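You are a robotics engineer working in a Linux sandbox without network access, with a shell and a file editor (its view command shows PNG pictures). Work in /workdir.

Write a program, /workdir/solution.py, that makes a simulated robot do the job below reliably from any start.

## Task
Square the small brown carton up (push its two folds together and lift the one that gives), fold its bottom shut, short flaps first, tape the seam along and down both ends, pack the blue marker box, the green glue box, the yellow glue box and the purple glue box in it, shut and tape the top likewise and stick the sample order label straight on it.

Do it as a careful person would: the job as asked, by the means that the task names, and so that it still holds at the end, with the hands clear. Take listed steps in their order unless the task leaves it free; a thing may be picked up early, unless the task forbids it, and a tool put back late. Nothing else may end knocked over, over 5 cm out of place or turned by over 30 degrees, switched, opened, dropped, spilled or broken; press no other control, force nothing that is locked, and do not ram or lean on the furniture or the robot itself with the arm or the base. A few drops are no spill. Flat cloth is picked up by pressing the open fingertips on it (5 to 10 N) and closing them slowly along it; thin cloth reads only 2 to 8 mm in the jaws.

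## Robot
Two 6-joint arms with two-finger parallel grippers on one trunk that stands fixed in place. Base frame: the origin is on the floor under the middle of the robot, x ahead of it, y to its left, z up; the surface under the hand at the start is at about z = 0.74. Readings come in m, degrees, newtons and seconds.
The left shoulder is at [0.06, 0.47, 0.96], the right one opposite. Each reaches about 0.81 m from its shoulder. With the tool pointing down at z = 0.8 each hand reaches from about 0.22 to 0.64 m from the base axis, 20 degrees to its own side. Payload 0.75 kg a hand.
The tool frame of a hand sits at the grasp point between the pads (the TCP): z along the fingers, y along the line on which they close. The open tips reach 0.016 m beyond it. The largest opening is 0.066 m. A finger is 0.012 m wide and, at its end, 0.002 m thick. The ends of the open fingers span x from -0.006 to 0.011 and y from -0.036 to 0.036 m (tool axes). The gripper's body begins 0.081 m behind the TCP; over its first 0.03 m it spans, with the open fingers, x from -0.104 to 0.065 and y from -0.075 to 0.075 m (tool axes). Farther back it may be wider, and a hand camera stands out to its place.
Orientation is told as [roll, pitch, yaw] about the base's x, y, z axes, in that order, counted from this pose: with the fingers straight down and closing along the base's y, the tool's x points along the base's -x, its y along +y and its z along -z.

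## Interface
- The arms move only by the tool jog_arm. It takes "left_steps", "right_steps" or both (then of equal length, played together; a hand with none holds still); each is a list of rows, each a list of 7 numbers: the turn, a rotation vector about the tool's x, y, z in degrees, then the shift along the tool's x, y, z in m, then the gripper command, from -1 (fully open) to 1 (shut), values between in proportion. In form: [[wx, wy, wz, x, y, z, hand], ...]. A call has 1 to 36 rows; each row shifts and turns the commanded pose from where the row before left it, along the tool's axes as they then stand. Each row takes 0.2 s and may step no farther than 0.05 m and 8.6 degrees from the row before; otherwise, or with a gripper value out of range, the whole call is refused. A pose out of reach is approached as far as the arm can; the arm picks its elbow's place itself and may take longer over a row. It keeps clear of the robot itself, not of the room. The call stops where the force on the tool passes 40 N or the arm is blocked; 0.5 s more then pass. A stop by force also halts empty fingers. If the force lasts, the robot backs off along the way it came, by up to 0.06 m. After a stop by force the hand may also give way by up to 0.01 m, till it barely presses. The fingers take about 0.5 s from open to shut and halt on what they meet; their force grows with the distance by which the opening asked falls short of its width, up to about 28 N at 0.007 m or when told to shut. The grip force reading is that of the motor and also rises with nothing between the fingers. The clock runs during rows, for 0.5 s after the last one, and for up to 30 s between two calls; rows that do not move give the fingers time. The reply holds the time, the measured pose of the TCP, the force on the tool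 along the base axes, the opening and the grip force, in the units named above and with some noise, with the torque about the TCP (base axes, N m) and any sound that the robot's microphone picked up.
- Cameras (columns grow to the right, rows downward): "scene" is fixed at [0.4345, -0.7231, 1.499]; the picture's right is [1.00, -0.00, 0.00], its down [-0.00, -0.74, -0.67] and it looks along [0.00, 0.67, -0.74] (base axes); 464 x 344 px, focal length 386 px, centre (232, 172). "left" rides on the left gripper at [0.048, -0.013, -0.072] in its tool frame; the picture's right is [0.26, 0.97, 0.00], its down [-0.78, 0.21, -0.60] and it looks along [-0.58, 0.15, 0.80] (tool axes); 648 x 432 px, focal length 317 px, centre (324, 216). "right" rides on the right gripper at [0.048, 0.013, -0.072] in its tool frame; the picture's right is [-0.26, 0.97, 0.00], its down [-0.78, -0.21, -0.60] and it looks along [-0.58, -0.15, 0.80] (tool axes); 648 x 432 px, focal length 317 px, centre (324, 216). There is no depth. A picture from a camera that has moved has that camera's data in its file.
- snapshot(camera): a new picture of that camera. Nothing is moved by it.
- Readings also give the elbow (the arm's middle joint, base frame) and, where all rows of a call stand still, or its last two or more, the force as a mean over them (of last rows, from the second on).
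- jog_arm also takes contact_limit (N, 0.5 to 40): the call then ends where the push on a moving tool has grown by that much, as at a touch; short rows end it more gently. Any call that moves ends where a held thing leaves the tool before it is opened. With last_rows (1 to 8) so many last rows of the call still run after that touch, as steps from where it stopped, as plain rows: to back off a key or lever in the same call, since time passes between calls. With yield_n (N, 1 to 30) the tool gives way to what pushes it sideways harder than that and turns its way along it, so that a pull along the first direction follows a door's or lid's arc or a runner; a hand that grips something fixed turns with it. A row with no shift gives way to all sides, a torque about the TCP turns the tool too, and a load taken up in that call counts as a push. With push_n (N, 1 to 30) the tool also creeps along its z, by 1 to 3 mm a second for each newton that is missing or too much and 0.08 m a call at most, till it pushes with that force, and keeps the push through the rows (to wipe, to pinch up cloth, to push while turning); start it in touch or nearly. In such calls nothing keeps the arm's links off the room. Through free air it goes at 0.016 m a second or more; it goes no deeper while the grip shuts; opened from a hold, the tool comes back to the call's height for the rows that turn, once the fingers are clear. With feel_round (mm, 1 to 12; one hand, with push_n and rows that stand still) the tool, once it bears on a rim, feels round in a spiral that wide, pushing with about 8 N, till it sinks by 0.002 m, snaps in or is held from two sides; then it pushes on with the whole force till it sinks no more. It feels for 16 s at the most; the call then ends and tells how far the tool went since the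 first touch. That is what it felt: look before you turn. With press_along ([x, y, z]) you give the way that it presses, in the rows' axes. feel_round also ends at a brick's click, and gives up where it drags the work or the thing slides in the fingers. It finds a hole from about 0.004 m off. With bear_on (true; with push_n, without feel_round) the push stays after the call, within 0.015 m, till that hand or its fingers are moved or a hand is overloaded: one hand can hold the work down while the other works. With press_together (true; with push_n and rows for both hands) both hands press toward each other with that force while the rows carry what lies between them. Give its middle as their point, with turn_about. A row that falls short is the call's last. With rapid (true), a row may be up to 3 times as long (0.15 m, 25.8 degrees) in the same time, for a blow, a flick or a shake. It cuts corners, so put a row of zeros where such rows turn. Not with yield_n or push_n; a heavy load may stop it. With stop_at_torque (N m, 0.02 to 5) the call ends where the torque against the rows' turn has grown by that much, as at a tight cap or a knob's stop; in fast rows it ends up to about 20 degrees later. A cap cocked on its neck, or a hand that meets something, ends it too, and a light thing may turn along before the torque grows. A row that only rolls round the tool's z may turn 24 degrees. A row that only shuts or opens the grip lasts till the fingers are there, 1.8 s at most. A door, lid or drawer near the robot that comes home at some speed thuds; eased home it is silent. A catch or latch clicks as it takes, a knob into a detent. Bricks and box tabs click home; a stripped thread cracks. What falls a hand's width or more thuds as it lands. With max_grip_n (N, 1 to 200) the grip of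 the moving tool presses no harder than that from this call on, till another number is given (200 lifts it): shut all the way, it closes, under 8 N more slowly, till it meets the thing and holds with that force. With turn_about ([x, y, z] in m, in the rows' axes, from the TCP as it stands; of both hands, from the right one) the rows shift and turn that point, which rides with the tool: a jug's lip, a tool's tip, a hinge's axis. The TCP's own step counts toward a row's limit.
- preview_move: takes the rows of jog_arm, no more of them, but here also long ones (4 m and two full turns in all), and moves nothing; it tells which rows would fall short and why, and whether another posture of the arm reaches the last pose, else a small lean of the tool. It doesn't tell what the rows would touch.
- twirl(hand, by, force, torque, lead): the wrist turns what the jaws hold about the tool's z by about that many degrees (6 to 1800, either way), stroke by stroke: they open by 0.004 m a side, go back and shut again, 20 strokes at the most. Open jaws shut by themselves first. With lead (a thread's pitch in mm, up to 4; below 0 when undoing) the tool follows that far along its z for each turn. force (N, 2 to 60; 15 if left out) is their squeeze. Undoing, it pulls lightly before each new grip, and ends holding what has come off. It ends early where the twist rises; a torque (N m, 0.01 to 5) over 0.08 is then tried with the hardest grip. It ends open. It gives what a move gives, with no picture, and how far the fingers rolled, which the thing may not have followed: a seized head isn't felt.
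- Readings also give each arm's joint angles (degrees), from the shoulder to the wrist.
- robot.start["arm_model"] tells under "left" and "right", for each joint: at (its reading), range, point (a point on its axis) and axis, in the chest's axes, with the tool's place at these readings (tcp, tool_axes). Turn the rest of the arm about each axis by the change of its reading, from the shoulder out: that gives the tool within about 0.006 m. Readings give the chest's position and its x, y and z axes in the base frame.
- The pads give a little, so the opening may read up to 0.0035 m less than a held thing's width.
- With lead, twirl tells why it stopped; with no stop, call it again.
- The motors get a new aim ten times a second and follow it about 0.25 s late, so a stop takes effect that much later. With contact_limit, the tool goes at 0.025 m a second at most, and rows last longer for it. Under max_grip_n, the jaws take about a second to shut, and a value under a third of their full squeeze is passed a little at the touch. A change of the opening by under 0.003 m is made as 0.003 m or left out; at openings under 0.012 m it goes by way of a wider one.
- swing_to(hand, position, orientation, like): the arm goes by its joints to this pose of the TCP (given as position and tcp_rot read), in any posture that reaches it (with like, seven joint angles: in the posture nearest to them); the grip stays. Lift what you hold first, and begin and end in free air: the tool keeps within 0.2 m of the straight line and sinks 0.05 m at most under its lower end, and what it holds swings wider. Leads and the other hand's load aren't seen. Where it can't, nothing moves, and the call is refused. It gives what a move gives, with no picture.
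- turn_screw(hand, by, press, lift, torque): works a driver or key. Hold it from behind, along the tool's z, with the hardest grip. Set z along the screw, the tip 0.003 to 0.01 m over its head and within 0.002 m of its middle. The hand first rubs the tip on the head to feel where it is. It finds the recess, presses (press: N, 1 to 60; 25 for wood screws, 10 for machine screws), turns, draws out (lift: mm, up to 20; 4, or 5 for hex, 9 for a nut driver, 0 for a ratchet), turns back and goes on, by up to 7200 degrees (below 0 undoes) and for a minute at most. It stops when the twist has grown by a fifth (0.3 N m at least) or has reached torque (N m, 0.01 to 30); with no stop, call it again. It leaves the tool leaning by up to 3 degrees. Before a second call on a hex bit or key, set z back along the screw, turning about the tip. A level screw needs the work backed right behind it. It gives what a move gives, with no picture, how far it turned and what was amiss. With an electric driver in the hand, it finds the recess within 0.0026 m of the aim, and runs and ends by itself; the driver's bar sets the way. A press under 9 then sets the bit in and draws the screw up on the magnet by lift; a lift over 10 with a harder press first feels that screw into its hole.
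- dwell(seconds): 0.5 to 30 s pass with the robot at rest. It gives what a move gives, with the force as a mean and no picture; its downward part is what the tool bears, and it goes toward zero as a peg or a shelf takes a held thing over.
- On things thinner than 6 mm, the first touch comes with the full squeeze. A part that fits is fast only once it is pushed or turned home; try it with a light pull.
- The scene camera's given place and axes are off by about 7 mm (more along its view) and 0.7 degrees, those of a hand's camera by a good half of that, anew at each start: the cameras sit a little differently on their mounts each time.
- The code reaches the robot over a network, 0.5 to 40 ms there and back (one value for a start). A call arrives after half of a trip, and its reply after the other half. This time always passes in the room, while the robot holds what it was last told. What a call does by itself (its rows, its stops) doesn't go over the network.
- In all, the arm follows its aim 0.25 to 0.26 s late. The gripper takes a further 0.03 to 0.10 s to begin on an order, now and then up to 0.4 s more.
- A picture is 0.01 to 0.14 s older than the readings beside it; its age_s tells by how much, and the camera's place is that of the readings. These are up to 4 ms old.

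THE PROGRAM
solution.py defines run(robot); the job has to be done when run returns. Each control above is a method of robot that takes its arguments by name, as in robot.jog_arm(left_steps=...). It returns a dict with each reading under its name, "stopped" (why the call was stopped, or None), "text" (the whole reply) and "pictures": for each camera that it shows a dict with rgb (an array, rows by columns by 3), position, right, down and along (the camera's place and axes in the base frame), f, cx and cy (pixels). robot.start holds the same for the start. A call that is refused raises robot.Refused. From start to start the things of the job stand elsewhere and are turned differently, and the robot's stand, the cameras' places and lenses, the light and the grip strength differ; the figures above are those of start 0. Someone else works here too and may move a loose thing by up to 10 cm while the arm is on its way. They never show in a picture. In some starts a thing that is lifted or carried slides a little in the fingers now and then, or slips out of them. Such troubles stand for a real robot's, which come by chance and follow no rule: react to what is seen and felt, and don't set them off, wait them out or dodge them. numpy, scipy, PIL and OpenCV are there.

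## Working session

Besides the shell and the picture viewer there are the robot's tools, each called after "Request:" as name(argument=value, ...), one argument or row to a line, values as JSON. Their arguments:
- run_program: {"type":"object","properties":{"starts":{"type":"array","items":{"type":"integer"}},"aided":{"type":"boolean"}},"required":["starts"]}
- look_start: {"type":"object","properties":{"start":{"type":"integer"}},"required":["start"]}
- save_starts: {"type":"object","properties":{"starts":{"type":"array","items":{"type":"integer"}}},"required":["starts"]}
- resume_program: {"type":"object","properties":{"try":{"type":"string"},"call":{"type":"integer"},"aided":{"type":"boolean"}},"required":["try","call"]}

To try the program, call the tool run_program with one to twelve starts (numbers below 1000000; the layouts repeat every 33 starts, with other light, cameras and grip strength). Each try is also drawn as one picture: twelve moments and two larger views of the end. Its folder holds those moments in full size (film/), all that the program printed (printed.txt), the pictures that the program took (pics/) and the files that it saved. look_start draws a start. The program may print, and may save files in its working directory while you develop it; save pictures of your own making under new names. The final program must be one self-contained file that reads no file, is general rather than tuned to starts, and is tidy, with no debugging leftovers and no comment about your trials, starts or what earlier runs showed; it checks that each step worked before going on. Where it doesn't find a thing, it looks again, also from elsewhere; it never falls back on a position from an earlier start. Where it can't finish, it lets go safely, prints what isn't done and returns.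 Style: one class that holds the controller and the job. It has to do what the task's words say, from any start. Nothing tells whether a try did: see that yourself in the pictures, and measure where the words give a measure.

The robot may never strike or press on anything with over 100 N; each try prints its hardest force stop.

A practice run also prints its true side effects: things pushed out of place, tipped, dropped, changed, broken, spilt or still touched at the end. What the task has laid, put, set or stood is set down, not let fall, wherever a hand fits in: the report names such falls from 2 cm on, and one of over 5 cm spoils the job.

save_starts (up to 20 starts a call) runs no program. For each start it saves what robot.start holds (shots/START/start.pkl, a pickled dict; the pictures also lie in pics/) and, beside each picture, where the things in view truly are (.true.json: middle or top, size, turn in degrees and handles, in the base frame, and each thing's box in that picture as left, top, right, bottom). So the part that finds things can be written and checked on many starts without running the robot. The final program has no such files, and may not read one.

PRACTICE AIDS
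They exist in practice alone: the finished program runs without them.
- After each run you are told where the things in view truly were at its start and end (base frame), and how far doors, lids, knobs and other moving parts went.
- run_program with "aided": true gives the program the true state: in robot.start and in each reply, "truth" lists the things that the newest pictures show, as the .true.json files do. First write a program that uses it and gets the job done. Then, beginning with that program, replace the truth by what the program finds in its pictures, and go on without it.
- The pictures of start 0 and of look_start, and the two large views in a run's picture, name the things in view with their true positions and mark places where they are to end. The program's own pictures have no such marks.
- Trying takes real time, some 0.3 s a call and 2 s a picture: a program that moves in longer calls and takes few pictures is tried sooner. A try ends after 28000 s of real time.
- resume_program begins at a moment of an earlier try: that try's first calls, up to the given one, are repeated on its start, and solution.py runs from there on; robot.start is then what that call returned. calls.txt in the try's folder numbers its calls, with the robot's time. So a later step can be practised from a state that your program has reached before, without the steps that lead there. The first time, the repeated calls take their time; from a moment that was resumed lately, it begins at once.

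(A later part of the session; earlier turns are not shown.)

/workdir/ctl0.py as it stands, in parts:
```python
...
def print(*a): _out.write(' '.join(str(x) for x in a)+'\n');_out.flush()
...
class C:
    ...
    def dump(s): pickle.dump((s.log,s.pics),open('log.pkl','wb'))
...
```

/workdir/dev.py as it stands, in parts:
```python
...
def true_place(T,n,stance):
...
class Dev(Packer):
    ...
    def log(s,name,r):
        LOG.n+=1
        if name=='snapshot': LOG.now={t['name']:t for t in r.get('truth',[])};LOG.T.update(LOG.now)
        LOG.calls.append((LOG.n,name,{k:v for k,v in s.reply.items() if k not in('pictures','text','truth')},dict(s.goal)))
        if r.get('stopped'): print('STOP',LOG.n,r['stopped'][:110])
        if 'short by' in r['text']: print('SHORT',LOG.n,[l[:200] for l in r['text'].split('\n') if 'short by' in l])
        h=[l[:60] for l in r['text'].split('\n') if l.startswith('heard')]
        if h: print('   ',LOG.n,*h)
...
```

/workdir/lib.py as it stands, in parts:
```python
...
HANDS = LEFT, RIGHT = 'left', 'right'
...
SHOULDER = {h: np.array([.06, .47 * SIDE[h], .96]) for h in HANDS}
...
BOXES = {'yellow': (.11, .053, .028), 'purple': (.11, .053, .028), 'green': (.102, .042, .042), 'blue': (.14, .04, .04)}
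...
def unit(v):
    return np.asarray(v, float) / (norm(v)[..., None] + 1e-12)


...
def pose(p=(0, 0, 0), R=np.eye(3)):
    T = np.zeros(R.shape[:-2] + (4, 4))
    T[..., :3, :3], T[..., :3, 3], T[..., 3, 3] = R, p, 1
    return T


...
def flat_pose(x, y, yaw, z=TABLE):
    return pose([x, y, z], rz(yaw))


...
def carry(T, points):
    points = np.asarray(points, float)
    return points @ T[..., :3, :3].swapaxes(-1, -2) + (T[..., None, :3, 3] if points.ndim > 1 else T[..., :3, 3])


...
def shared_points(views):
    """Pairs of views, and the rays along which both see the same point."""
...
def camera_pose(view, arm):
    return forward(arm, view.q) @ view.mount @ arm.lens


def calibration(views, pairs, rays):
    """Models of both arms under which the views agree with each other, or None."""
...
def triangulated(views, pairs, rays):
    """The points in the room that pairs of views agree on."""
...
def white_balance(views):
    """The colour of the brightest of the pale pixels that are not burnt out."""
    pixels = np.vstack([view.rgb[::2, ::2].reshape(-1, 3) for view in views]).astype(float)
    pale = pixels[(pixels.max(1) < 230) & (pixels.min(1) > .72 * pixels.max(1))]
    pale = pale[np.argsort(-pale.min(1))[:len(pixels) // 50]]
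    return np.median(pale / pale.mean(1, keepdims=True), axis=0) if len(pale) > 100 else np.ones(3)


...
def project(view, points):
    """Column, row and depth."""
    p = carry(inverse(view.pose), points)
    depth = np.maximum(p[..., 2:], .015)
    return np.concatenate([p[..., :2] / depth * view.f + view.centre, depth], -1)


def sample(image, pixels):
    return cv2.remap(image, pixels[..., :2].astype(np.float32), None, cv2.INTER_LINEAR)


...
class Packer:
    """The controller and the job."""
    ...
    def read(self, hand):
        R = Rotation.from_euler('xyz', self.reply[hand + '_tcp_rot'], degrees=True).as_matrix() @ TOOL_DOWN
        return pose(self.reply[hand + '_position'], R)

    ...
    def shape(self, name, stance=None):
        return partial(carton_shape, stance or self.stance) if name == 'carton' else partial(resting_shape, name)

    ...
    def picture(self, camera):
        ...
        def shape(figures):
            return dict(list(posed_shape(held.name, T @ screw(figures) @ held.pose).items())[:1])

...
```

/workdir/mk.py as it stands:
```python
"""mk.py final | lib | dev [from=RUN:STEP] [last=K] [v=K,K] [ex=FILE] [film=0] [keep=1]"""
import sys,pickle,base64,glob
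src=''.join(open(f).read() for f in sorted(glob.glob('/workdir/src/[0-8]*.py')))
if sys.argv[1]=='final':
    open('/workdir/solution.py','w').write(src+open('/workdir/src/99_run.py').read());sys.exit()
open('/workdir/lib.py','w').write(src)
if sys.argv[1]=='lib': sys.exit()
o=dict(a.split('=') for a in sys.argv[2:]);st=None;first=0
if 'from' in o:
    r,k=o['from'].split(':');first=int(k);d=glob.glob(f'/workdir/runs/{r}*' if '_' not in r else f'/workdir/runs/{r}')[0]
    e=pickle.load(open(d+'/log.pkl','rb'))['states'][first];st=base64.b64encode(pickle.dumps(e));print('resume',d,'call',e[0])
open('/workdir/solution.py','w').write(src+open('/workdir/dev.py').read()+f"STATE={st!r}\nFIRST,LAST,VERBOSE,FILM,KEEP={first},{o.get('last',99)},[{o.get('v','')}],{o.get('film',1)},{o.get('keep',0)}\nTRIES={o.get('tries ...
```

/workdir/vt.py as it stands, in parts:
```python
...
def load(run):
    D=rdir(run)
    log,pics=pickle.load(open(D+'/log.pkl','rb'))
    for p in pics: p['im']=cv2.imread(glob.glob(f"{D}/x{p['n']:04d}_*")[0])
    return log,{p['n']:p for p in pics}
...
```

```bash
cd /workdir && head -30 runs/147_start415/out.txt | cut -c1-140; ls runs/147_start415/pics | grep png | head -30 | tr '\n' ' '; sed -n '1,163p' src/08_vision.py
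```

```text
== 0 look over the table n0 t0
  see 37 green NOT 0.50 48 0.43 40 flat 4
Trying to look over the table: the green is not to be seen
  see 80 yellow NOT 0.45 207 0.45 202 flat 4
Trying to look over the table: the yellow is not to be seen
  see 123 yellow NOT 0.33 172 0.32 165 flat 4
Trying to look over the table: the yellow is not to be seen
  see 163 yellow NOT 0.44 215 0.43 209 lying 4
Trying to look over the table: the yellow is not to be seen
  see 206 yellow NOT 0.42 206 0.41 193 flat 4
Trying to look over the table: the yellow is not to be seen
  see 249 yellow NOT 0.39 201 0.38 198 lying 4
Trying to look over the table: the yellow is not to be seen
  see 292 yellow NOT 0.43 200 0.41 201 lying 4
Trying to look over the table: the yellow is not to be seen
  see 329 purple NOT 0.39 56 0.36 53 flat 4
Trying to look over the table: the purple is not to be seen
[338] end B(497,63,742) y-90 t0 
Not done: look over the table; make room; square the carton up; stand it on its top; fold the short bottom flaps; fold the long bottom flaps
time 505.6 calls 340
000_left.png 000_right.png 000_scene.png 007_left.png 008_right.png 011_left.png 012_right.png 014_left.png 015_right.png 017_left.png 018_right.png 021_left.png 022_right.png 024_left.png 025_right.png 028_left.png 029_right.png 031_left.png 032_right.png 035_left.png 036_right.png 039_left.png 040_right.png 042_left.png 043_right.png 058_left.png 059_right.png 062_left.png 063_right.png 065_left.png 

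# ---- Finding shapes in pictures


def white_balance(views):
    """The colour of the brightest of the pale pixels that are not burnt out."""
    pixels = np.vstack([view.rgb[::2, ::2].reshape(-1, 3) for view in views]).astype(float)
    pale = pixels[(pixels.max(1) < 230) & (pixels.min(1) > .72 * pixels.max(1))]
    pale = pale[np.argsort(-pale.min(1))[:len(pixels) // 50]]
    return np.median(pale / pale.mean(1, keepdims=True), axis=0) if len(pale) > 100 else np.ones(3)


def odds(view, colour):
    """A map that is 1 where the picture has the colour, -1 where it has another and 0 where it is grey or hidden."""
    def over(value, least, width):
        return np.clip((value - least) / width + .5, 0, 1)

    if colour not in view.odds:
        rgb = cv2.GaussianBlur((view.rgb / 255 / view.white).astype(np.float32), (0, 0), .6)
        hue, saturation, value = cv2.split(cv2.cvtColor(rgb, cv2.COLOR_RGB2HSV))
        saturation = saturation * value / (value + .03)
        if colour == 'white':
            view.odds[colour] = 2 * over(-saturation, -.14, .06) * over(value, .55, .2) - 1
        else:
            low, high, least = COLOURS[colour]
            saturation = saturation * (1 + over(value, .79, .16))
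            has = over(hue, low, 5) * over(-hue, -high, 5) * over(saturation, least, .1)
            if colour == 'blue':
                depth = saturation * (hue - 180) / 60
                table = np.median(np.append(depth[(hue > 190) & (hue < high) & (saturation > .1)], .13))
                has = has * over(depth, np.clip(table, .08, .17) + .08, .06)
            known = np.maximum(over(saturation, .14, .06), over(value, .65, .1) * (colour == 'brown'))
            view.odds[colour] = has - (1 - has) * known
        for corners in view.fingers:
            cv2.fillConvexPoly(view.odds[colour], cv2.convexHull(np.int32(corners)), 0)
    return view.odds[colour]


def project(view, points):
    """Column, row and depth."""
    p = carry(inverse(view.pose), points)
    depth = np.maximum(p[..., 2:], .015)
    return np.concatenate([p[..., :2] / depth * view.f + view.centre, depth], -1)


def sample(image, pixels):
    return cv2.remap(image, pixels[..., :2].astype(np.float32), None, cv2.INTER_LINEAR)


def finger_outlines(view, tool, gap):
    """Pixels between which the camera's own fingers hide the room."""
    tip, root = (project(view, carry(tool, block((-.8 * x, gap / 2, z), (x, gap / 2 + y, z)) * [[[1, 1, 1]], [[1, -1, 1]]]))[..., :2]
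                 for x, y, z in ((.009, .003, .018), (.024, .022, -.04)))
    return np.hstack([tip, tip + 4 * (root - tip)])


def level(z):
    return np.dstack([GRID, np.full(GRID.shape[:2], z)])


def overhead(views, colour, z):
    """The odds of a colour on a level plane, as the views that look down on it have them."""
    points, total, weight = level(z), 0., .3
    for view in views:
        seen = sample(odds(view, colour), project(view, points)) * np.clip(unit(view.pose[:3, 3] - points)[..., 2], 0, 1) ** 3
        total, weight = total + seen, weight + np.abs(seen)
    return total / weight


def search(views, shape, figures, allowed, count):
    """Some likely figures, with different yaws, of a shape that may be anywhere on the allowed part of the grid."""
    def score(yaw):
        total = 0
        for colour, parts in shape(np.r_[0, 0, yaw, figures[3:]]).items():
            size = int(np.abs(np.array(parts)[..., :2]).max() / CELL) + 5
            inside = np.zeros((2 * size + 1,) * 2, np.uint8)
            for corners in [np.vstack(parts)] if colour == 'brown' else parts:
                cv2.fillConvexPoly(inside, cv2.convexHull(np.int32(corners[:, 1::-1] / CELL + size + .5)), 1)
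            rim = cv2.dilate(inside, np.ones((7, 7))) - inside
            total = total + cv2.filter2D(maps[colour], -1, inside / inside.sum() - rim / rim.sum())
        return np.where(allowed, total, -9)

    maps = {colour: overhead(views, colour, np.mean(parts, axis=(0, 1))[2]) for colour, parts in shape(figures).items()}
    yaws = figures[2] + np.arange(-90, 90, 10)
    scores = np.array([score(yaw) for yaw in yaws])
    for _ in range(count):
        k, i, j = np.unravel_index(scores.argmax(), scores.shape)
        scores[np.abs(yaws - yaws[k]) < 25] = -9
        yield np.r_[GRID[i, j], yaws[k], figures[3:]]


def outline(pixels, size):
    """Points on the outline of projected cuboids, as weights on their corners, and its outward normals there."""
    flat, mask, pieces = pixels.reshape(-1, 3)[:, :2], np.zeros(size, np.uint8), []
    for k, corners in enumerate(np.clip(pixels[..., :2], -3e4, 3e4)):
        a = cv2.convexHull(corners.astype(np.float32), returnPoints=False).ravel()
        cv2.fillConvexPoly(mask, np.int32(corners[a] * 16), 255, shift=4)
        pieces.append(np.c_[a, np.roll(a, -1)] + 8 * k)
    a, b = np.vstack(pieces).T
    counts = np.minimum(norm(flat[b] - flat[a]) / 5 + .7, 200).astype(int)
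    share = (np.arange(counts.sum()) - np.repeat(np.cumsum(counts) - counts, counts) + .5) / np.repeat(counts, counts)
    a, b = np.repeat(a, counts), np.repeat(b, counts)
    weights = np.eye(len(flat))[a] * (1 - share[:, None]) + np.eye(len(flat))[b] * share[:, None]
    points, normals = weights @ flat, unit(flat[b] - flat[a])[:, ::-1] * [1, -1]
    keep = ((points > 3) & (points < np.array(size[::-1]) - 4)).all(1)
    keep[keep] = mask[tuple(np.int32(points[keep] + 2 * normals[keep] + .5).T[::-1])] == 0
    return weights[keep], normals[keep]


def fit(views, shape, figures, spread, reach=.03):
    """Figures under which a shape's outline lies on the edges of its colours, the share of it that does, and how much."""
    prior, figures, steps = figures, np.array(figures, float), np.arange(-13, 14)
    for reach in np.r_[np.geomspace(reach, .005, 7), .005, .005]:
        shapes = [shape(figures + e) for e in np.vstack([0 * figures, np.diag(spread) / 100])]
        H, g = np.eye(len(figures)), (prior - figures) / spread
        right = wrong = 0
        for view, colour in product(views, shapes[0]):
            pixels = project(view, np.array([s[colour] for s in shapes]))
            weights, normals = outline(pixels[0], view.rgb.shape[:2])
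            if not len(weights):
                continue
            pixels = weights @ pixels.reshape(len(shapes), -1, 3)
            points, scale = pixels[0, :, :2], 1 / (weights @ (view.f / project(view, np.vstack(shapes[0][colour]))[:, 2]))
            pitch = np.maximum(1, reach / scale / 10)
            profile = sample(odds(view, colour), points[:, None] + (pitch[:, None] * steps)[..., None] * normals[:, None])
            windows = np.lib.stride_tricks.sliding_window_view(profile, 7, axis=1)
            inner, outer = windows[..., :3].mean(-1), -windows[..., 4:].mean(-1)
            best = np.arange(len(points)), (np.minimum(np.minimum(inner, outer), .8) - .02 * np.abs(steps[3:-3])).argmax(1)
            miss = (steps[3:-3][best[1]] + windows[best][:, 2:5].sum(1) / 2) * pitch * scale
            edge, noise = np.minimum(inner, outer)[best] > .4, .0007 + scale
            weight = edge / (noise ** 2 + reach ** 2 / 16 + miss ** 2) / 6
            J = np.sum((pixels[1:, :, :2] - points) * normals, -1) * scale * 100
            H, g = H + J * weight @ J.T, g + J @ (weight * miss)
            on = edge & (np.abs(miss) < .001 + 1.5 * noise)
            right, wrong = right + on.sum(), wrong + np.sum(~on & ((inner[:, 8] < -.5) | (outer[:, 12] < -.5)))
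        figures = figures + np.linalg.solve(H, g) * spread
    return SimpleNamespace(figures=figures, share=right / (right + wrong + 1), count=right, wrong=wrong,
                           doubt=np.sqrt(np.diag(np.linalg.inv(H))) * spread)


def levelling(views, things):
    """The small motion of the whole picture of the room that puts things, given as shape and figures, on the table."""
    def raised(shape, f):
        return {colour: np.array(parts) + f[3] * Z for colour, parts in shape(f[:3]).items()}

    fits = [fit(views, partial(raised, shape), np.r_[figures, 0], np.array([.05, .05, 20, .01]), .015) for shape, figures in things]
    x, y, _, z = np.array([f.figures for f in fits]).T
    doubt = np.array([.0008 + f.doubt[3] for f in fits])
    height, along, across = np.linalg.lstsq(np.vstack([np.c_[np.ones(len(x)), x - .45, y] / doubt[:, None], np.diag([0, 200, 100])]),
                                            np.r_[z / doubt, 0, 0, 0], rcond=None)[0]
    return turned(pose(-height * Z), np.degrees([-across, along, 0]), np.array([.45, 0, TABLE]))


def correction(view, shapes):
    """The small motion of a camera that brings known shapes into their places in its picture."""
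    def moved(f):
        T = view.pose @ inverse(screw(f)) @ inverse(view.pose)
        return {colour: carry(T, parts) for shape in shapes for colour, parts in shape.items()}

    return screw(fit([view], moved, np.zeros(6), np.array([.007, .007, .012, .7, .7, .7]), .025).figures)
```

```bash
cd /workdir && python3 - <<'EOF'
import cv2,numpy as np
d='runs/147_start415/pics/'
ims=[cv2.imread(d+n+'.png') for n in ['007_left','011_left','017_left','021_left','039_left','042_left']]
ims=[cv2.resize(i,None,fx=.62,fy=.62,interpolation=cv2.INTER_AREA) for i in ims]
cv2.imwrite('v/a.png',np.vstack([np.hstack(ims[:3]),np.hstack(ims[3:])]))
EOF
cat src/07_calibration.py
```

```text
# ---- Calibration


def features(view):
    grey = cv2.cvtColor(view.rgb, cv2.COLOR_RGB2GRAY)
    points, keys = cv2.SIFT_create(1500, contrastThreshold=.015, enable_precise_upscale=True).detectAndCompute(grey, None)
    if len(points) < 12:
        return np.ones((2, 3)), np.zeros((2, 128))
    rays = np.c_[(np.array([p.pt for p in points]) - view.centre) / view.f, np.ones(len(points))]
    return rays, np.sqrt(keys / keys.sum(1, keepdims=True))


def shared_points(views):
    """Pairs of views, and the rays along which both see the same point."""
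    found, pairs, rays = [features(view) for view in views], [], []
    for i, j in combinations(range(len(views)), 2):
        (a, b), (A, B) = (found[i][0], found[j][0]), (views[i].pose, views[j].pose)
        alike = found[i][1] @ found[j][1].T
        best, (second, top) = alike.argmax(1), np.partition(alike, -2)[:, -2:].T
        skew = np.cross(unit(a @ A[:3, :3].T), unit(b[best] @ B[:3, :3].T)) @ unit(A[:3, 3] - B[:3, 3])
        k = np.flatnonzero((alike.argmax(0)[best] == np.arange(len(a))) & (1 - top < .6 * (1 - second))
                           & (np.abs(skew) < .2) & (norm(a - b[best]) > .02))
        if len(k) >= 12:
            good = cv2.findEssentialMat(a[k, :2], b[best[k], :2], np.eye(3), cv2.USAC_ACCURATE, .999, .003)[1]
            if good is not None and good.sum() >= 10:
                k = k[good.ravel() > 0][:200]
                pairs += [(i, j)] * len(k)
                rays += list(unit(np.stack([a[k], b[best[k]]], 1)))
    return np.array(pairs), np.array(rays)


def camera_pose(view, arm):
    return forward(arm, view.q) @ view.mount @ arm.lens


def calibration(views, pairs, rays):
    """Models of both arms under which the views agree with each other, or None."""
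    def arms(x):
        return {h: arm_model(h, errors) for h, errors in zip(HANDS, x.reshape(2, -1) * SPREAD)}

    def misses(x):
        arm = arms(x)
        T = np.array([camera_pose(view, arm[view.hand]) for view in views])[pairs]
        d = np.einsum('nkij,nkj->nki', T[..., :3, :3], rays)
        normals = np.cross(unit(T[:, :1, :3, 3] - T[:, 1:, :3, 3]), d)
        return views[0].f * np.sum(normals[:, 0] * d[:, 1], 1) / norm(normals.reshape(-1, 6))

    if len(pairs) < 500:
        return None
    x, prior = np.zeros(2 * len(SPREAD)), np.eye(2 * len(SPREAD))
    for scale in np.r_[np.geomspace(30, .5, 12), [.5] * 4]:
        miss = misses(x)
        weight = .5 / np.hypot(scale, miss)
        J = np.array([misses(x + e) - misses(x - e) for e in prior / 1000]).T * 500 * weight[:, None]
        x = x - np.linalg.solve(J.T @ J + prior, J.T @ (miss * weight) + x)
    return arms(x) if np.median(np.abs(miss)) < .6 else None


def triangulated(views, pairs, rays):
    """The points in the room that pairs of views agree on."""
    T = np.array([view.pose for view in views])[pairs]
    d, eyes = np.einsum('nkij,nkj->nki', T[..., :3, :3], rays), T[..., :3, 3]
    across = np.eye(3) - d[..., None] * d[..., None, :]
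    points = np.einsum('nij,nkjl,nkl->ni', np.linalg.pinv(across.sum(1)), across, eyes)
    miss = norm(np.einsum('nkij,nkj->nki', across, points[:, None] - eyes)).sum(1)
    return points[(miss < .002) & (norm(np.cross(d[:, 0], d[:, 1])) > .25)]
```

View /workdir/v/a.png

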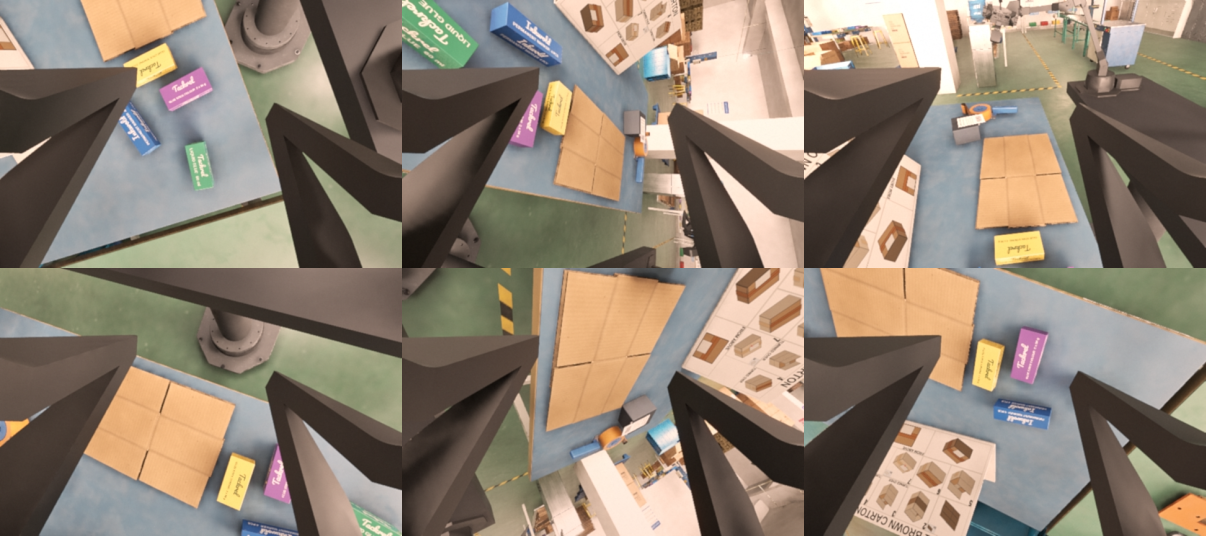

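```bash
cd /workdir && cat svl.py | head -40; cat sv.py | head -50; cat runs/147_start415/pics/007_left.json | head -c 600; grep -n "def arm_model" -A25 src/0*.py
```

```text
"""survey views of a dev run, rebuilt from pics/"""
import pickle,glob,json,sys
from lib import *
np.set_printoptions(precision=3,suppress=True,linewidth=200)
src=open('/workdir/dev.py').read();exec(src[src.index('def true_place'):src.index('class Dev')])
def survey(r):
    d=glob.glob(f'/workdir/runs/{r}*')[0];L=pickle.load(open(d+'/log.pkl','rb'));n1,st,T=L['states'][1];st=pickle.loads(st);T=pickle.loads(T)
    c=Packer.__new__(Packer);vars(c).update(st);V=[]
    for (n,name,rep,_),f in zip([x for x in L['calls'] if x[1]=='snapshot' and x[0]<n1],sorted(glob.glob(d+'/pics/*.png'))[3:]):
        h=f[:-4].split('_')[-1]
        if h in HANDS:
            j=json.load(open(f[:-3]+'json'));c.reply=rep
            j['rgb']=cv2.imread(f)[:,:,::-1];c.call=lambda *a,**k:{'pictures':{h:j}};V.append(c.picture(h))
    return c,V,T
import pickle,glob,sys,os
import lib
from lib import *
np.set_printoptions(precision=3,suppress=True,linewidth=200)
# harvest surveys into layouts.pkl and print errors of the survey
src=open('dev.py').read();exec(src[src.index('def true_place'):src.index('class Dev')])
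L=pickle.load(open('layouts.pkl','rb')) if os.path.exists('layouts.pkl') else {}
for d in sorted(sum((glob.glob(f'runs/{r}_*') for r in sys.argv[1:]),[])):
    s=int(d.split('start')[1]);S=pickle.load(open(d+'/log.pkl','rb'))['states']
    if 1 not in S: print(s,'no survey');continue
    st=pickle.loads(S[1][1]);T=pickle.loads(S[1][2]);o=f'{s%33:2d} {s} '
    for n,f in st['place'].items():
        t=true_place(T,n,'flat')
        if t is not None:
            e=np.r_[(f[:2]-t[:2])*1e3,wrap(f[2]-t[2],180)]
            if np.abs(e).max()>4: o+=f' {n} err{np.round(e)}'
    print(o,'gun',st['place']['gun'],'label',st['place']['label'],'edge %.2f'%st['table'][0,0])
    if T: L[s%33]=dict(T=T,table=st['table'],world=st['world'])
pickle.dump(L,open('layouts.pkl','wb'))
{"position": [0.3999, 0.4215, 1.2012], "right": [-0.9291, 0.3586, -0.0899], "down": [0.3476, 0.9302, 0.1178], "along": [0.1258, 0.0782, -0.9889], "f": 316.8, "cx": 324.0, "cy": 216.0, "age_s": 0.026}src/05_math.py:121:def arm_model(hand, errors=np.zeros(18)):
src/05_math.py-122-    """An arm with errors in the zeros of its joints, in the mount of its shoulder and in that of its camera."""
src/05_math.py-123-    return SimpleNamespace(sign=JOINT_SIGN[hand], zero=errors[:6], lens=screw(errors[12:]),
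src/05_math.py-124-                           base=shifted(screw(errors[6:12]), SHOULDER[hand]))
src/05_math.py-125-
src/05_math.py-126-
src/05_math.py-127-def chain(arm, q):
src/05_math.py-128-    """The tool's pose, the joints' axes and a point on each of them, for one posture or many."""
src/05_math.py-129-    q = np.moveaxis((q + arm.zero) * arm.sign, -1, 0)
src/05_math.py-130-    waist = arm.base[:3, :3] @ rz(q[0])
src/05_math.py-131-    upper, fore = waist @ ry(q[1]), waist @ ry(q[1] + q[2])
src/05_math.py-132-    rolled = fore @ rz(q[3])
src/05_math.py-133-    tool = rolled @ ry(q[4]) @ rz(q[5])
src/05_math.py-134-    elbow = arm.base[:3, 3] + upper @ UPPER_ARM
src/05_math.py-135-    shoulder, wrist = np.broadcast_to(arm.base[:3, 3], elbow.shape), elbow + fore[..., 2] * FOREARM
src/05_math.py-136-    axes = np.stack([waist[..., 2], waist[..., 1], waist[..., 1], fore[..., 2], rolled[..., 1], tool[..., 2]], -2)
src/05_math.py-137-    return (pose(wrist + tool[..., 2] * HAND_LENGTH, tool), axes * arm.sign[:, None],
src/05_math.py-138-            np.stack([shoulder] * 2 + [elbow] + [wrist] * 3, -2))
src/05_math.py-139-
src/05_math.py-140-
src/05_math.py-141-def forward(arm, q):
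src/05_math.py-142-    return chain(arm, q)[0]
src/05_math.py-143-
src/05_math.py-144-
src/05_math.py-145-def postures(arm, T):
src/05_math.py-146-    """Both postures, with the elbow up, for one pose of the tool or many. Those out of reach hold NaN."""
```

```bash
cd /workdir && python3 mk.py lib && sed -n 1,40p src/10_motion.py && cat > t_415.py <<'EOF'
import pickle,glob,json,sys,os
from lib import *
np.set_printoptions(precision=3,suppress=True,linewidth=200)
def tours(r):
    d=glob.glob(f'/workdir/runs/{r}*')[0];L=pickle.load(open(d+'/log.pkl','rb'))
    st=pickle.loads(L['states'][0][1]);c=Packer.__new__(Packer);vars(c).update(st);V=[]
    n1=L['states'][1][0] if 1 in L['states'] else 1e9
    for (n,name,rep,_),f in zip([x for x in L['calls'] if x[1]=='snapshot' and x[0]<=n1],sorted(glob.glob(d+'/pics/*.png'))[3:]):
        h=f[:-4].split('_')[-1]
        if h in HANDS:
            j=json.load(open(f[:-3]+'json'));c.reply=rep
            j['rgb']=cv2.imread(f)[:,:,::-1];c.call=lambda *a,**k:{'pictures':{h:j}};V.append(c.picture(h))
    return c,[V[k:k+22] for k in range(0,len(V),22)],L
if __name__=='__main__':
  for r in sys.argv[1:]:
    c,TT,L=tours(r)
    for V in TT[:3]:
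        W={h: white_balance([v for v in V if v.hand==h]) for h in HANDS}
        p,rays=shared_points(V);A=calibration(V,p,rays)
        hs=np.array([v.hand==LEFT for v in V])[p].sum(1)
        print(r,W,len(p),np.bincount(hs))
        for h in HANDS: print('  ',h,A[h].zero,(A[h].base[:3,3]-SHOULDER[h])*1e3,np.degrees(Rotation.from_matrix(A[h].base[:3,:3]).as_rotvec()))
EOF
OMP_NUM_THREADS=1 python3 t_415.py 147_start415 147_start414
```

```text
class Packer:
    """The controller and the job."""

    def __init__(self, robot):
        self.robot = robot
        self.reply = robot.start
        self.heard = ''
        self.tries = 0
        self.random = np.random.default_rng(0)

        # The arms: their models, what they were told, and what they hold and push.
        self.nominal = {h: arm_model(h) for h in HANDS}
        self.arm = dict(self.nominal)
        self.aim = {h: self.read(h) for h in HANDS}
        self.adrift = {h: True for h in HANDS}
        self.goal = {h: self.joints(h) for h in HANDS}
        self.lead = {h: np.zeros(6) for h in HANDS}
        self.trim = {h: np.zeros(6) for h in HANDS}
        self.gap = {h: OPEN for h in HANDS}
        self.push = {h: np.zeros(3) for h in HANDS}
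        self.held = {h: None for h in HANDS}

        # Planning: whether motions are only thought through and need room to spare, the wrists' postures and what may be touched.
        self.rehearsal, self.wary = False, 0
        self.flip = {}
        self.touching = ()

        # The room: the figures of the things, and the cuboids that fill them and the furniture.
        self.white, self.mount, self.lens = {}, {}, pose()
        self.stance = 'flat'
        self.place = {}
        self.world = {'table': [block([-1, -2, 0], [2, 2, TABLE])], 'stand': [block([-1, -.65, 0], [.182, .65, .838])],
                      'leaflet': leaflet_solids(np.zeros((0, 3)))}
        self.table = None
        self.zones = []
        self.home = {}
        self.doubtful, self.alarms, self.failures = set(), set(), Counter()

147_start415 {'left': array([1.002, 0.996, 1.002]), 'right': array([1.034, 0.994, 0.969])} 4517 [1001 1249 2267]
   left [-1.501  0.76   0.029  4.16   0.551 -0.05 ] [0.128 1.933 0.574] [-0.306 -0.299  0.   ]
   right [-0.977  0.223 -0.05   2.928  0.41   0.025] [-0.128 -1.933 -0.574] [ 0.139  0.298 -0.   ]
147_start415 {'left': array([0.998, 0.998, 1.005]), 'right': array([1.034, 0.994, 0.969])} 4267 [1008 1197 2062]
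   left [-1.493  0.727  0.059  4.176  0.567 -0.004] [0.139 1.734 0.35 ] [-0.281 -0.286  0.   ]
   right [-0.923  0.228  0.014  2.912  0.418  0.074] [-0.139 -1.734 -0.35 ] [ 0.179  0.285 -0.   ]
147_start415 {'left': array([0.995, 0.998, 1.009]), 'right': array([1.024, 0.991, 0.985])} 4695 [1044 1386 2265]
   left [-1.382  0.791  0.041  4.169  0.525 -0.019] [0.11  2.742 0.38 ] [-0.294 -0.329  0.   ]
   right [-0.93   0.189  0.033  2.907  0.42   0.08 ] [-0.11  -2.742 -0.38 ] [ 0.184  0.328 -0.   ]
147_start414 {'left': array([1.088, 0.997, 0.915]), 'right': array([1.021, 1.012, 0.968])} 2581 [1184  650  747]
   left [ 1.138 -0.113 -0.464 -3.623 -1.461  0.547] [-0.23  -1.269 -0.164] [ 0.064  0.122 -0.   ]
   right [ 0.193 -0.134 -0.29  -0.558 -1.332 -0.825] [0.23  1.269 0.164] [-0.016 -0.122  0.   ]
```

```bash
cd /workdir && ls runs/*/log.pkl | wc -l && cat > t_wb3.py <<'EOF'
from t_415 import *
from multiprocessing import Pool
src=open('/workdir/dev.py').read();exec(src[src.index('def true_place'):src.index('class Dev')])
def one(d):
  try:
    c,TT,L=tours(d[5:]);V=TT[0]
    if len(V)<22: return None
    p,rays=shared_points(V);A=calibration(V,p,rays)
    for v in V: v.pose=camera_pose(v,A[v.hand])
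    T=pickle.loads(L['states'][1][2]) if 1 in L['states'] else L['T']
    place=pickle.loads(L['states'][1][1])['place'] if 1 in L['states'] else {n:true_place(T,n,'flat') for n in ('carton',*BOXES)}
    out={}
    for h in HANDS:
        W=[v for v in V if v.hand==h];o={'white':white_balance(W)}
        f=[]
        for v in W:
            m=np.zeros(v.rgb.shape[:2],np.uint8)
            for cs in v.fingers: cv2.fillConvexPoly(m,cv2.convexHull(np.int32(cs)),1)
            m=cv2.erode(m,np.ones((31,31)));px=v.rgb[m>0][::5].astype(float);f.append(px[px.max(1)<130])
        o['finger']=np.vstack(f).mean(0)
        for n in ('carton',*BOXES):
            size=(.3,.2,.012) if n=='carton' else BOXES[n];g=np.mgrid[-.35:.36:.05,-.35:.36:.1,1:2].T.reshape(-1,3)*size
            P=carry(flat_pose(*place[n][:3]),g);C=[]
            for v in W:
                q=project(v,P);m=np.zeros(v.rgb.shape[:2],np.uint8)+1
                for cs in v.fingers: cv2.fillConvexPoly(m,cv2.convexHull(np.int32(cs)),0)
                ok=(sample(cv2.erode(m,np.ones((21,21)),borderValue=0),q[None])[0]>0)&(unit(v.pose[:3,3]-P)[:,2]>.5)&(q[:,2]>.05)
                C.append(sample(v.rgb,q[None])[0][ok])
            C=np.vstack(C).astype(float);o[n]=np.median(C,0) if len(C)>30 else np.full(3,np.nan)
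        out[h]=o
    pickle.dump(([dict(vars(v),rgb=cv2.imencode('.png',v.rgb)[1]) for v in V],place,T,triangulated(V,p,rays)),open(f'/tmp/sv/{d[5:]}.pkl','wb'))
    return d[5:],out
  except Exception as e: return None
if __name__=='__main__':
    os.makedirs('/tmp/sv',exist_ok=True)
    D={int(d.split('start')[1]):d for d in sorted(x[:-8] for x in glob.glob('runs/1*/log.pkl')+glob.glob('runs/09*/log.pkl')) if len(glob.glob(d+'/pics/*png'))>25 and os.path.exists(d+'/pics/007_left.png')}
    R=dict(filter(None,Pool(os.cpu_count()).map(one,D.values(),1)));pickle.dump(R,open('/tmp/wb.pkl','wb'));print(len(D),len(R))
EOF
nproc; time OMP_NUM_THREADS=1 python3 t_wb3.py
```

```text
206
2
23 23
real	1m1.765s
user	1m57.824s
sys	0m1.126s
```

```bash
cd /workdir && sed -i "s/ and os.path.exists(d+'\/pics\/007_left.png')//" t_wb3.py && time OMP_NUM_THREADS=1 timeout 560 python3 t_wb3.py; cat > t_wb4.py <<'EOF'
import pickle,numpy as np
np.set_printoptions(precision=3,suppress=True,linewidth=200)
R=pickle.load(open('/tmp/wb.pkl','rb'))
K=[(r,h) for r in R for h in R[r]];ch=lambda c:np.log(c[[0,2]]/c[1])
A={n:np.array([ch(R[r][h][n]) for r,h in K]) for n in R[K[0][0]]['left']}
A['none']=0*A['white']
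for ref in 'none','white','finger','carton':
    print(ref,*[f"{n} {np.nanstd(A[n]-A[ref],0)}" for n in ('finger','carton','yellow','green','purple','blue')])
print('mean',{n:np.nanmedian(A[n]-A['white'],0) for n in A})
e=A['white']-A['finger'];e-=np.median(e,0)
for i in np.argsort(-np.abs(e).sum(1))[:8]: print(K[i],e[i],(A['white']-A['carton'])[i]-np.median(A['white']-A['carton'],0),R[K[i][0]][K[i][1]]['carton'],R[K[i][0]][K[i][1]]['finger'].round())
EOF
python3 t_wb4.py
```

```text
24 23
none finger [0.048 0.051] carton [0.037 0.043] yellow [0.042 0.17 ] green [0.203 0.094] purple [0.152 0.186] blue [0.158 0.147]
white finger [0.037 0.042] carton [0.026 0.032] yellow [0.031 0.16 ] green [0.208 0.086] purple [0.14  0.194] blue [0.163 0.154]
finger finger [0. 0.] carton [0.025 0.02 ] yellow [0.046 0.162] green [0.196 0.096] purple [0.142 0.189] blue [0.154 0.148]
carton finger [0.025 0.02 ] carton [0. 0.] yellow [0.037 0.157] green [0.195 0.091] purple [0.147 0.189] blue [0.154 0.15 ]
mean {'white': array([0., 0.]), 'finger': array([-0.008, -0.014]), 'carton': array([ 0.184, -0.305]), 'yellow': array([ 0.073, -0.569]), 'purple': array([0.298, 0.408]), 'green': array([-0.437, -0.194]), 'blue': array([-0.165,  0.228]), 'none': array([-0.005,  0.03 ])}
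('147_start415', 'left') [-0.182  0.133] [-0.086  0.064] [233. 177. 123.] [70. 58. 51.]
('143_start363', 'right') [-0.09   0.095] [-0.033  0.058] [206. 166. 114.] [57. 52. 46.]
('143_start363', 'left') [-0.052  0.091] [0.012 0.046] [173. 146. 102.] [57. 54. 49.]
('147_start412', 'left') [ 0.044 -0.074] [ 0.033 -0.064] [165. 143. 112.] [52. 55. 59.]
('143_start369', 'left') [ 0.034 -0.064] [ 0.028 -0.056] [171. 146. 113.] [52. 54. 56.]
('143_start370', 'right') [ 0.048 -0.047] [ 0.019 -0.03 ] [162.  141.5 110. ] [45. 49. 52.]
('143_start367', 'right') [-0.04   0.047] [-0.057  0.032] [163. 125.  83.] [51. 49. 43.]
('147_start417', 'left') [ 0.029 -0.051] [ 0.025 -0.04 ] [140. 119.  91.] [47. 49. 50.]
real	1m4.614s
user	2m1.284s
sys	0m3.921s
```

```bash
cd /workdir && ls runs/141_start339/pics | wc -l; ls shots | wc -l; cat >> t_wb4.py <<'EOF'
import colorsys
for tgt in 'carton',:
  for refs in ('finger',),('white',),('finger','white'):
    Xs=np.stack([ (A[r]-np.median(A[r],0)).ravel() for r in refs],1);y=(A[tgt]-np.median(A[tgt],0)).ravel()
    w=np.linalg.lstsq(Xs,y,rcond=None)[0];print(refs,w,np.std(y-Xs@w).round(3),np.abs(y-Xs@w).max().round(3))
def hs(c,w):
    h,s,v=colorsys.rgb_to_hsv(*(c/255/w));return h*360,s,v
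for name,f in dict(white=lambda o:o['white'],f1=lambda o:o['finger']/o['finger'].mean(),f7=lambda o:(o['finger']/o['finger'].mean())**.7,mix=lambda o:(o['finger']/o['finger'].mean()*o['white'])**.5).items():
    print(name)
    for n in 'carton','yellow','green','purple','blue':
        H=np.array([hs(R[r][h][n],f(R[r][h])) for r,h in K if h=='left' or n=='carton']);print('  ',n,'hue',np.nanpercentile(H[:,0],[0,5,50,95,100]).round(),'sat',np.nanpercentile(H[:,1],[0,50,100]).round(2))
EOF
python3 t_wb4.py | tail -27
```

```text
0
33
('finger',) [0.732] 0.018 0.059
('white',) [1.001] 0.03 0.079
('finger', 'white') [0.635 0.294] 0.017 0.053
white
   carton hue [30. 31. 34. 36. 37.] sat [0.32 0.39 0.47]
   yellow hue [48. 50. 51. 53. 54.] sat [0.46 0.51 0.55]
   green hue [127. 145. 152. 159. 161.] sat [0.25 0.42 0.47]
   purple hue [271. 272. 278. 294. 323.] sat [0.32 0.39 0.42]
   blue hue [214. 216. 218. 221. 224.] sat [0.24 0.57 0.64]
f1
   carton hue [31. 31. 32. 36. 40.] sat [0.27 0.39 0.42]
   yellow hue [46. 48. 50. 55. 71.] sat [0.35 0.51 0.55]
   green hue [145. 148. 152. 159. 164.] sat [0.32 0.41 0.47]
   purple hue [272. 275. 278. 285. 290.] sat [0.35 0.39 0.42]
   blue hue [214. 215. 219. 221. 221.] sat [0.45 0.56 0.63]
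f7
   carton hue [31. 31. 33. 35. 37.] sat [0.34 0.4  0.42]
   yellow hue [48. 49. 50. 53. 62.] sat [0.38 0.52 0.55]
   green hue [144. 147. 150. 155. 155.] sat [0.33 0.41 0.46]
   purple hue [275. 276. 281. 285. 287.] sat [0.32 0.39 0.41]
   blue hue [215. 215. 218. 221. 221.] sat [0.4  0.56 0.63]
mix
   carton hue [31. 31. 33. 35. 37.] sat [0.35 0.39 0.43]
   yellow hue [48. 49. 50. 54. 57.] sat [0.41 0.51 0.55]
   green hue [148. 148. 152. 156. 157.] sat [0.32 0.42 0.47]
   purple hue [274. 275. 279. 285. 296.] sat [0.3  0.4  0.42]
   blue hue [215. 215. 218. 221. 221.] sat [0.36 0.57 0.64]ls: cannot access 'runs/141_start339/pics': No such file or directory
```

Request:
save_starts(
  starts=[500,501,502,503,504,505,506,507,508,509,510,511,512,513,514,515,516,517,518,519],
)

```text
shots/500: start.pkl, pics/000_scene.true.json, pics/000_right.true.json, pics/000_left.true.json
shots/501: start.pkl, pics/000_scene.true.json, pics/000_right.true.json, pics/000_left.true.json
shots/502: start.pkl, pics/000_scene.true.json, pics/000_right.true.json, pics/000_left.true.json
shots/503: start.pkl, pics/000_scene.true.json, pics/000_right.true.json, pics/000_left.true.json
shots/504: start.pkl, pics/000_scene.true.json, pics/000_right.true.json, pics/000_left.true.json
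shots/505: start.pkl, pics/000_scene.true.json, pics/000_right.true.json, pics/000_left.true.json
shots/506: start.pkl, pics/000_scene.true.json, pics/000_right.true.json, pics/000_left.true.json
shots/507: start.pkl, pics/000_scene.true.json, pics/000_right.true.json, pics/000_left.true.json
shots/508: start.pkl, pics/000_scene.true.json, pics/000_right.true.json, pics/000_left.true.json
shots/509: start.pkl, pics/000_scene.true.json, pics/000_right.true.json, pics/000_left.true.json
shots/510: start.pkl, pics/000_scene.true.json, pics/000_right.true.json, pics/000_left.true.json
shots/511: start.pkl, pics/000_scene.true.json, pics/000_right.true.json, pics/000_left.true.json
shots/512: start.pkl, pics/000_scene.true.json, pics/000_right.true.json, pics/000_left.true.json
shots/513: start.pkl, pics/000_scene.true.json, pics/000_right.true.json, pics/000_left.true.json
shots/514: start.pkl, pics/000_scene.true.json, pics/000_right.true.json, pics/000_left.true.json
shots/515: start.pkl, pics/000_scene.true.json, pics/000_right.true.json, pics/000_left.true.json
shots/516: start.pkl, pics/000_scene.true.json, pics/000_right.true.json, pics/000_left.true.json
shots/517: start.pkl, pics/000_scene.true.json, pics/000_right.true.json, pics/000_left.true.json
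shots/518: start.pkl, pics/000_scene.true.json, pics/000_right.true.json, pics/000_left.true.json
shots/519: start.pkl, pics/000_scene.true.json, pics/000_right.true.json, pics/000_left.true.json
```

```bash
cd /workdir && grep -n "fingers\b" src/*.py | grep -v '"""\|#\|'"'the\|f'" | cut -c1-170; grep -n "white" src/*.py | cut -c1-150; ls shots/500 shots/500/pics 2>/dev/null
```

```text
src/08_vision.py:35:        for corners in view.fingers:
src/30_see.py:23:        view = SimpleNamespace(hand=camera, pose=told @ self.lens, rgb=np.ascontiguousarray(shot['rgb']), odds={}, fingers=[],
src/30_see.py:29:            view.fingers = finger_outlines(view, self.tool(camera), self.opening(camera))
src/06_solid.py:63:        return {'white': [cuboid(T, LABEL)]}
src/08_vision.py:6:def white_balance(views):
src/08_vision.py:20:        rgb = cv2.GaussianBlur((view.rgb / 255 / view.white).astype(np.float32), (0, 0), .6)
src/08_vision.py:23:        if colour == 'white':
src/10_motion.py:31:        self.white, self.mount, self.lens = {}, {}, pose()
src/30_see.py:24:                               white=self.white.get(camera), f=shot['f'], centre=np.array([shot['cx'], shot['cy']]) - .5)
src/30_see.py:130:        view.white = self.white.setdefault('scene', white_balance([view]))
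src/30_see.py:136:        tour = SURVEY + self.random.normal(0, 2, SURVEY.shape) * bool(self.white)
src/30_see.py:142:        self.white = {h: white_balance([view for view in views if view.hand == h]) for h in HANDS}
src/30_see.py:149:            view.white, view.pose = self.white[view.hand], camera_pose(view, arms[view.hand])
shots/500:
pics
start.pkl

shots/500/pics:
000_left.json
000_left.png
000_left.true.json
000_right.json
000_right.png
000_right.true.json
000_scene.json
000_scene.png
000_scene.true.json
```

Request:
save_starts(
  starts=[520,521,522,523,524,525,526,527,528,529,530,531,532,533,534,535,536,537,538,539],
)

```text
shots/520: start.pkl, pics/000_scene.true.json, pics/000_right.true.json, pics/000_left.true.json
shots/521: start.pkl, pics/000_scene.true.json, pics/000_right.true.json, pics/000_left.true.json
shots/522: start.pkl, pics/000_scene.true.json, pics/000_right.true.json, pics/000_left.true.json
shots/523: start.pkl, pics/000_scene.true.json, pics/000_right.true.json, pics/000_left.true.json
shots/524: start.pkl, pics/000_scene.true.json, pics/000_right.true.json, pics/000_left.true.json
shots/525: start.pkl, pics/000_scene.true.json, pics/000_right.true.json, pics/000_left.true.json
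shots/526: start.pkl, pics/000_scene.true.json, pics/000_right.true.json, pics/000_left.true.json
shots/527: start.pkl, pics/000_scene.true.json, pics/000_right.true.json, pics/000_left.true.json
shots/528: start.pkl, pics/000_scene.true.json, pics/000_right.true.json, pics/000_left.true.json
shots/529: start.pkl, pics/000_scene.true.json, pics/000_right.true.json, pics/000_left.true.json
shots/530: start.pkl, pics/000_scene.true.json, pics/000_right.true.json, pics/000_left.true.json
shots/531: start.pkl, pics/000_scene.true.json, pics/000_right.true.json, pics/000_left.true.json
shots/532: start.pkl, pics/000_scene.true.json, pics/000_right.true.json, pics/000_left.true.json
shots/533: start.pkl, pics/000_scene.true.json, pics/000_right.true.json, pics/000_left.true.json
shots/534: start.pkl, pics/000_scene.true.json, pics/000_right.true.json, pics/000_left.true.json
shots/535: start.pkl, pics/000_scene.true.json, pics/000_right.true.json, pics/000_left.true.json
shots/536: start.pkl, pics/000_scene.true.json, pics/000_right.true.json, pics/000_left.true.json
shots/537: start.pkl, pics/000_scene.true.json, pics/000_right.true.json, pics/000_left.true.json
shots/538: start.pkl, pics/000_scene.true.json, pics/000_right.true.json, pics/000_left.true.json
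shots/539: start.pkl, pics/000_scene.true.json, pics/000_right.true.json, pics/000_left.true.json
```

Request:
save_starts(
  starts=[540,541,542,543,544,545,546,547,548,549,550,551,552,553,554,555,556,557,558,559],
)

```text
shots/540: start.pkl, pics/000_scene.true.json, pics/000_right.true.json, pics/000_left.true.json
shots/541: start.pkl, pics/000_scene.true.json, pics/000_right.true.json, pics/000_left.true.json
shots/542: start.pkl, pics/000_scene.true.json, pics/000_right.true.json, pics/000_left.true.json
shots/543: start.pkl, pics/000_scene.true.json, pics/000_right.true.json, pics/000_left.true.json
shots/544: start.pkl, pics/000_scene.true.json, pics/000_right.true.json, pics/000_left.true.json
shots/545: start.pkl, pics/000_scene.true.json, pics/000_right.true.json, pics/000_left.true.json
shots/546: start.pkl, pics/000_scene.true.json, pics/000_right.true.json, pics/000_left.true.json
shots/547: start.pkl, pics/000_scene.true.json, pics/000_right.true.json, pics/000_left.true.json
shots/548: start.pkl, pics/000_scene.true.json, pics/000_right.true.json, pics/000_left.true.json
shots/549: start.pkl, pics/000_scene.true.json, pics/000_right.true.json, pics/000_left.true.json
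shots/550: start.pkl, pics/000_scene.true.json, pics/000_right.true.json, pics/000_left.true.json
shots/551: start.pkl, pics/000_scene.true.json, pics/000_right.true.json, pics/000_left.true.json
shots/552: start.pkl, pics/000_scene.true.json, pics/000_right.true.json, pics/000_left.true.json
shots/553: start.pkl, pics/000_scene.true.json, pics/000_right.true.json, pics/000_left.true.json
shots/554: start.pkl, pics/000_scene.true.json, pics/000_right.true.json, pics/000_left.true.json
shots/555: start.pkl, pics/000_scene.true.json, pics/000_right.true.json, pics/000_left.true.json
shots/556: start.pkl, pics/000_scene.true.json, pics/000_right.true.json, pics/000_left.true.json
shots/557: start.pkl, pics/000_scene.true.json, pics/000_right.true.json, pics/000_left.true.json
shots/558: start.pkl, pics/000_scene.true.json, pics/000_right.true.json, pics/000_left.true.json
shots/559: start.pkl, pics/000_scene.true.json, pics/000_right.true.json, pics/000_left.true.json
```

Request:
save_starts(
  starts=[560,561,562,563,564,565,566,567,568,569,570,571,572,573,574,575,576,577,578,415],
)

```text
shots/560: start.pkl, pics/000_scene.true.json, pics/000_right.true.json, pics/000_left.true.json
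shots/561: start.pkl, pics/000_scene.true.json, pics/000_right.true.json, pics/000_left.true.json
shots/562: start.pkl, pics/000_scene.true.json, pics/000_right.true.json, pics/000_left.true.json
shots/563: start.pkl, pics/000_scene.true.json, pics/000_right.true.json, pics/000_left.true.json
shots/564: start.pkl, pics/000_scene.true.json, pics/000_right.true.json, pics/000_left.true.json
shots/565: start.pkl, pics/000_scene.true.json, pics/000_right.true.json, pics/000_left.true.json
shots/566: start.pkl, pics/000_scene.true.json, pics/000_right.true.json, pics/000_left.true.json
shots/567: start.pkl, pics/000_scene.true.json, pics/000_right.true.json, pics/000_left.true.json
shots/568: start.pkl, pics/000_scene.true.json, pics/000_right.true.json, pics/000_left.true.json
shots/569: start.pkl, pics/000_scene.true.json, pics/000_right.true.json, pics/000_left.true.json
shots/570: start.pkl, pics/000_scene.true.json, pics/000_right.true.json, pics/000_left.true.json
shots/571: start.pkl, pics/000_scene.true.json, pics/000_right.true.json, pics/000_left.true.json
shots/572: start.pkl, pics/000_scene.true.json, pics/000_right.true.json, pics/000_left.true.json
shots/573: start.pkl, pics/000_scene.true.json, pics/000_right.true.json, pics/000_left.true.json
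shots/574: start.pkl, pics/000_scene.true.json, pics/000_right.true.json, pics/000_left.true.json
shots/575: start.pkl, pics/000_scene.true.json, pics/000_right.true.json, pics/000_left.true.json
shots/576: start.pkl, pics/000_scene.true.json, pics/000_right.true.json, pics/000_left.true.json
shots/577: start.pkl, pics/000_scene.true.json, pics/000_right.true.json, pics/000_left.true.json
shots/578: start.pkl, pics/000_scene.true.json, pics/000_right.true.json, pics/000_left.true.json
shots/415: start.pkl, pics/000_scene.true.json, pics/000_right.true.json, pics/000_left.true.json
```

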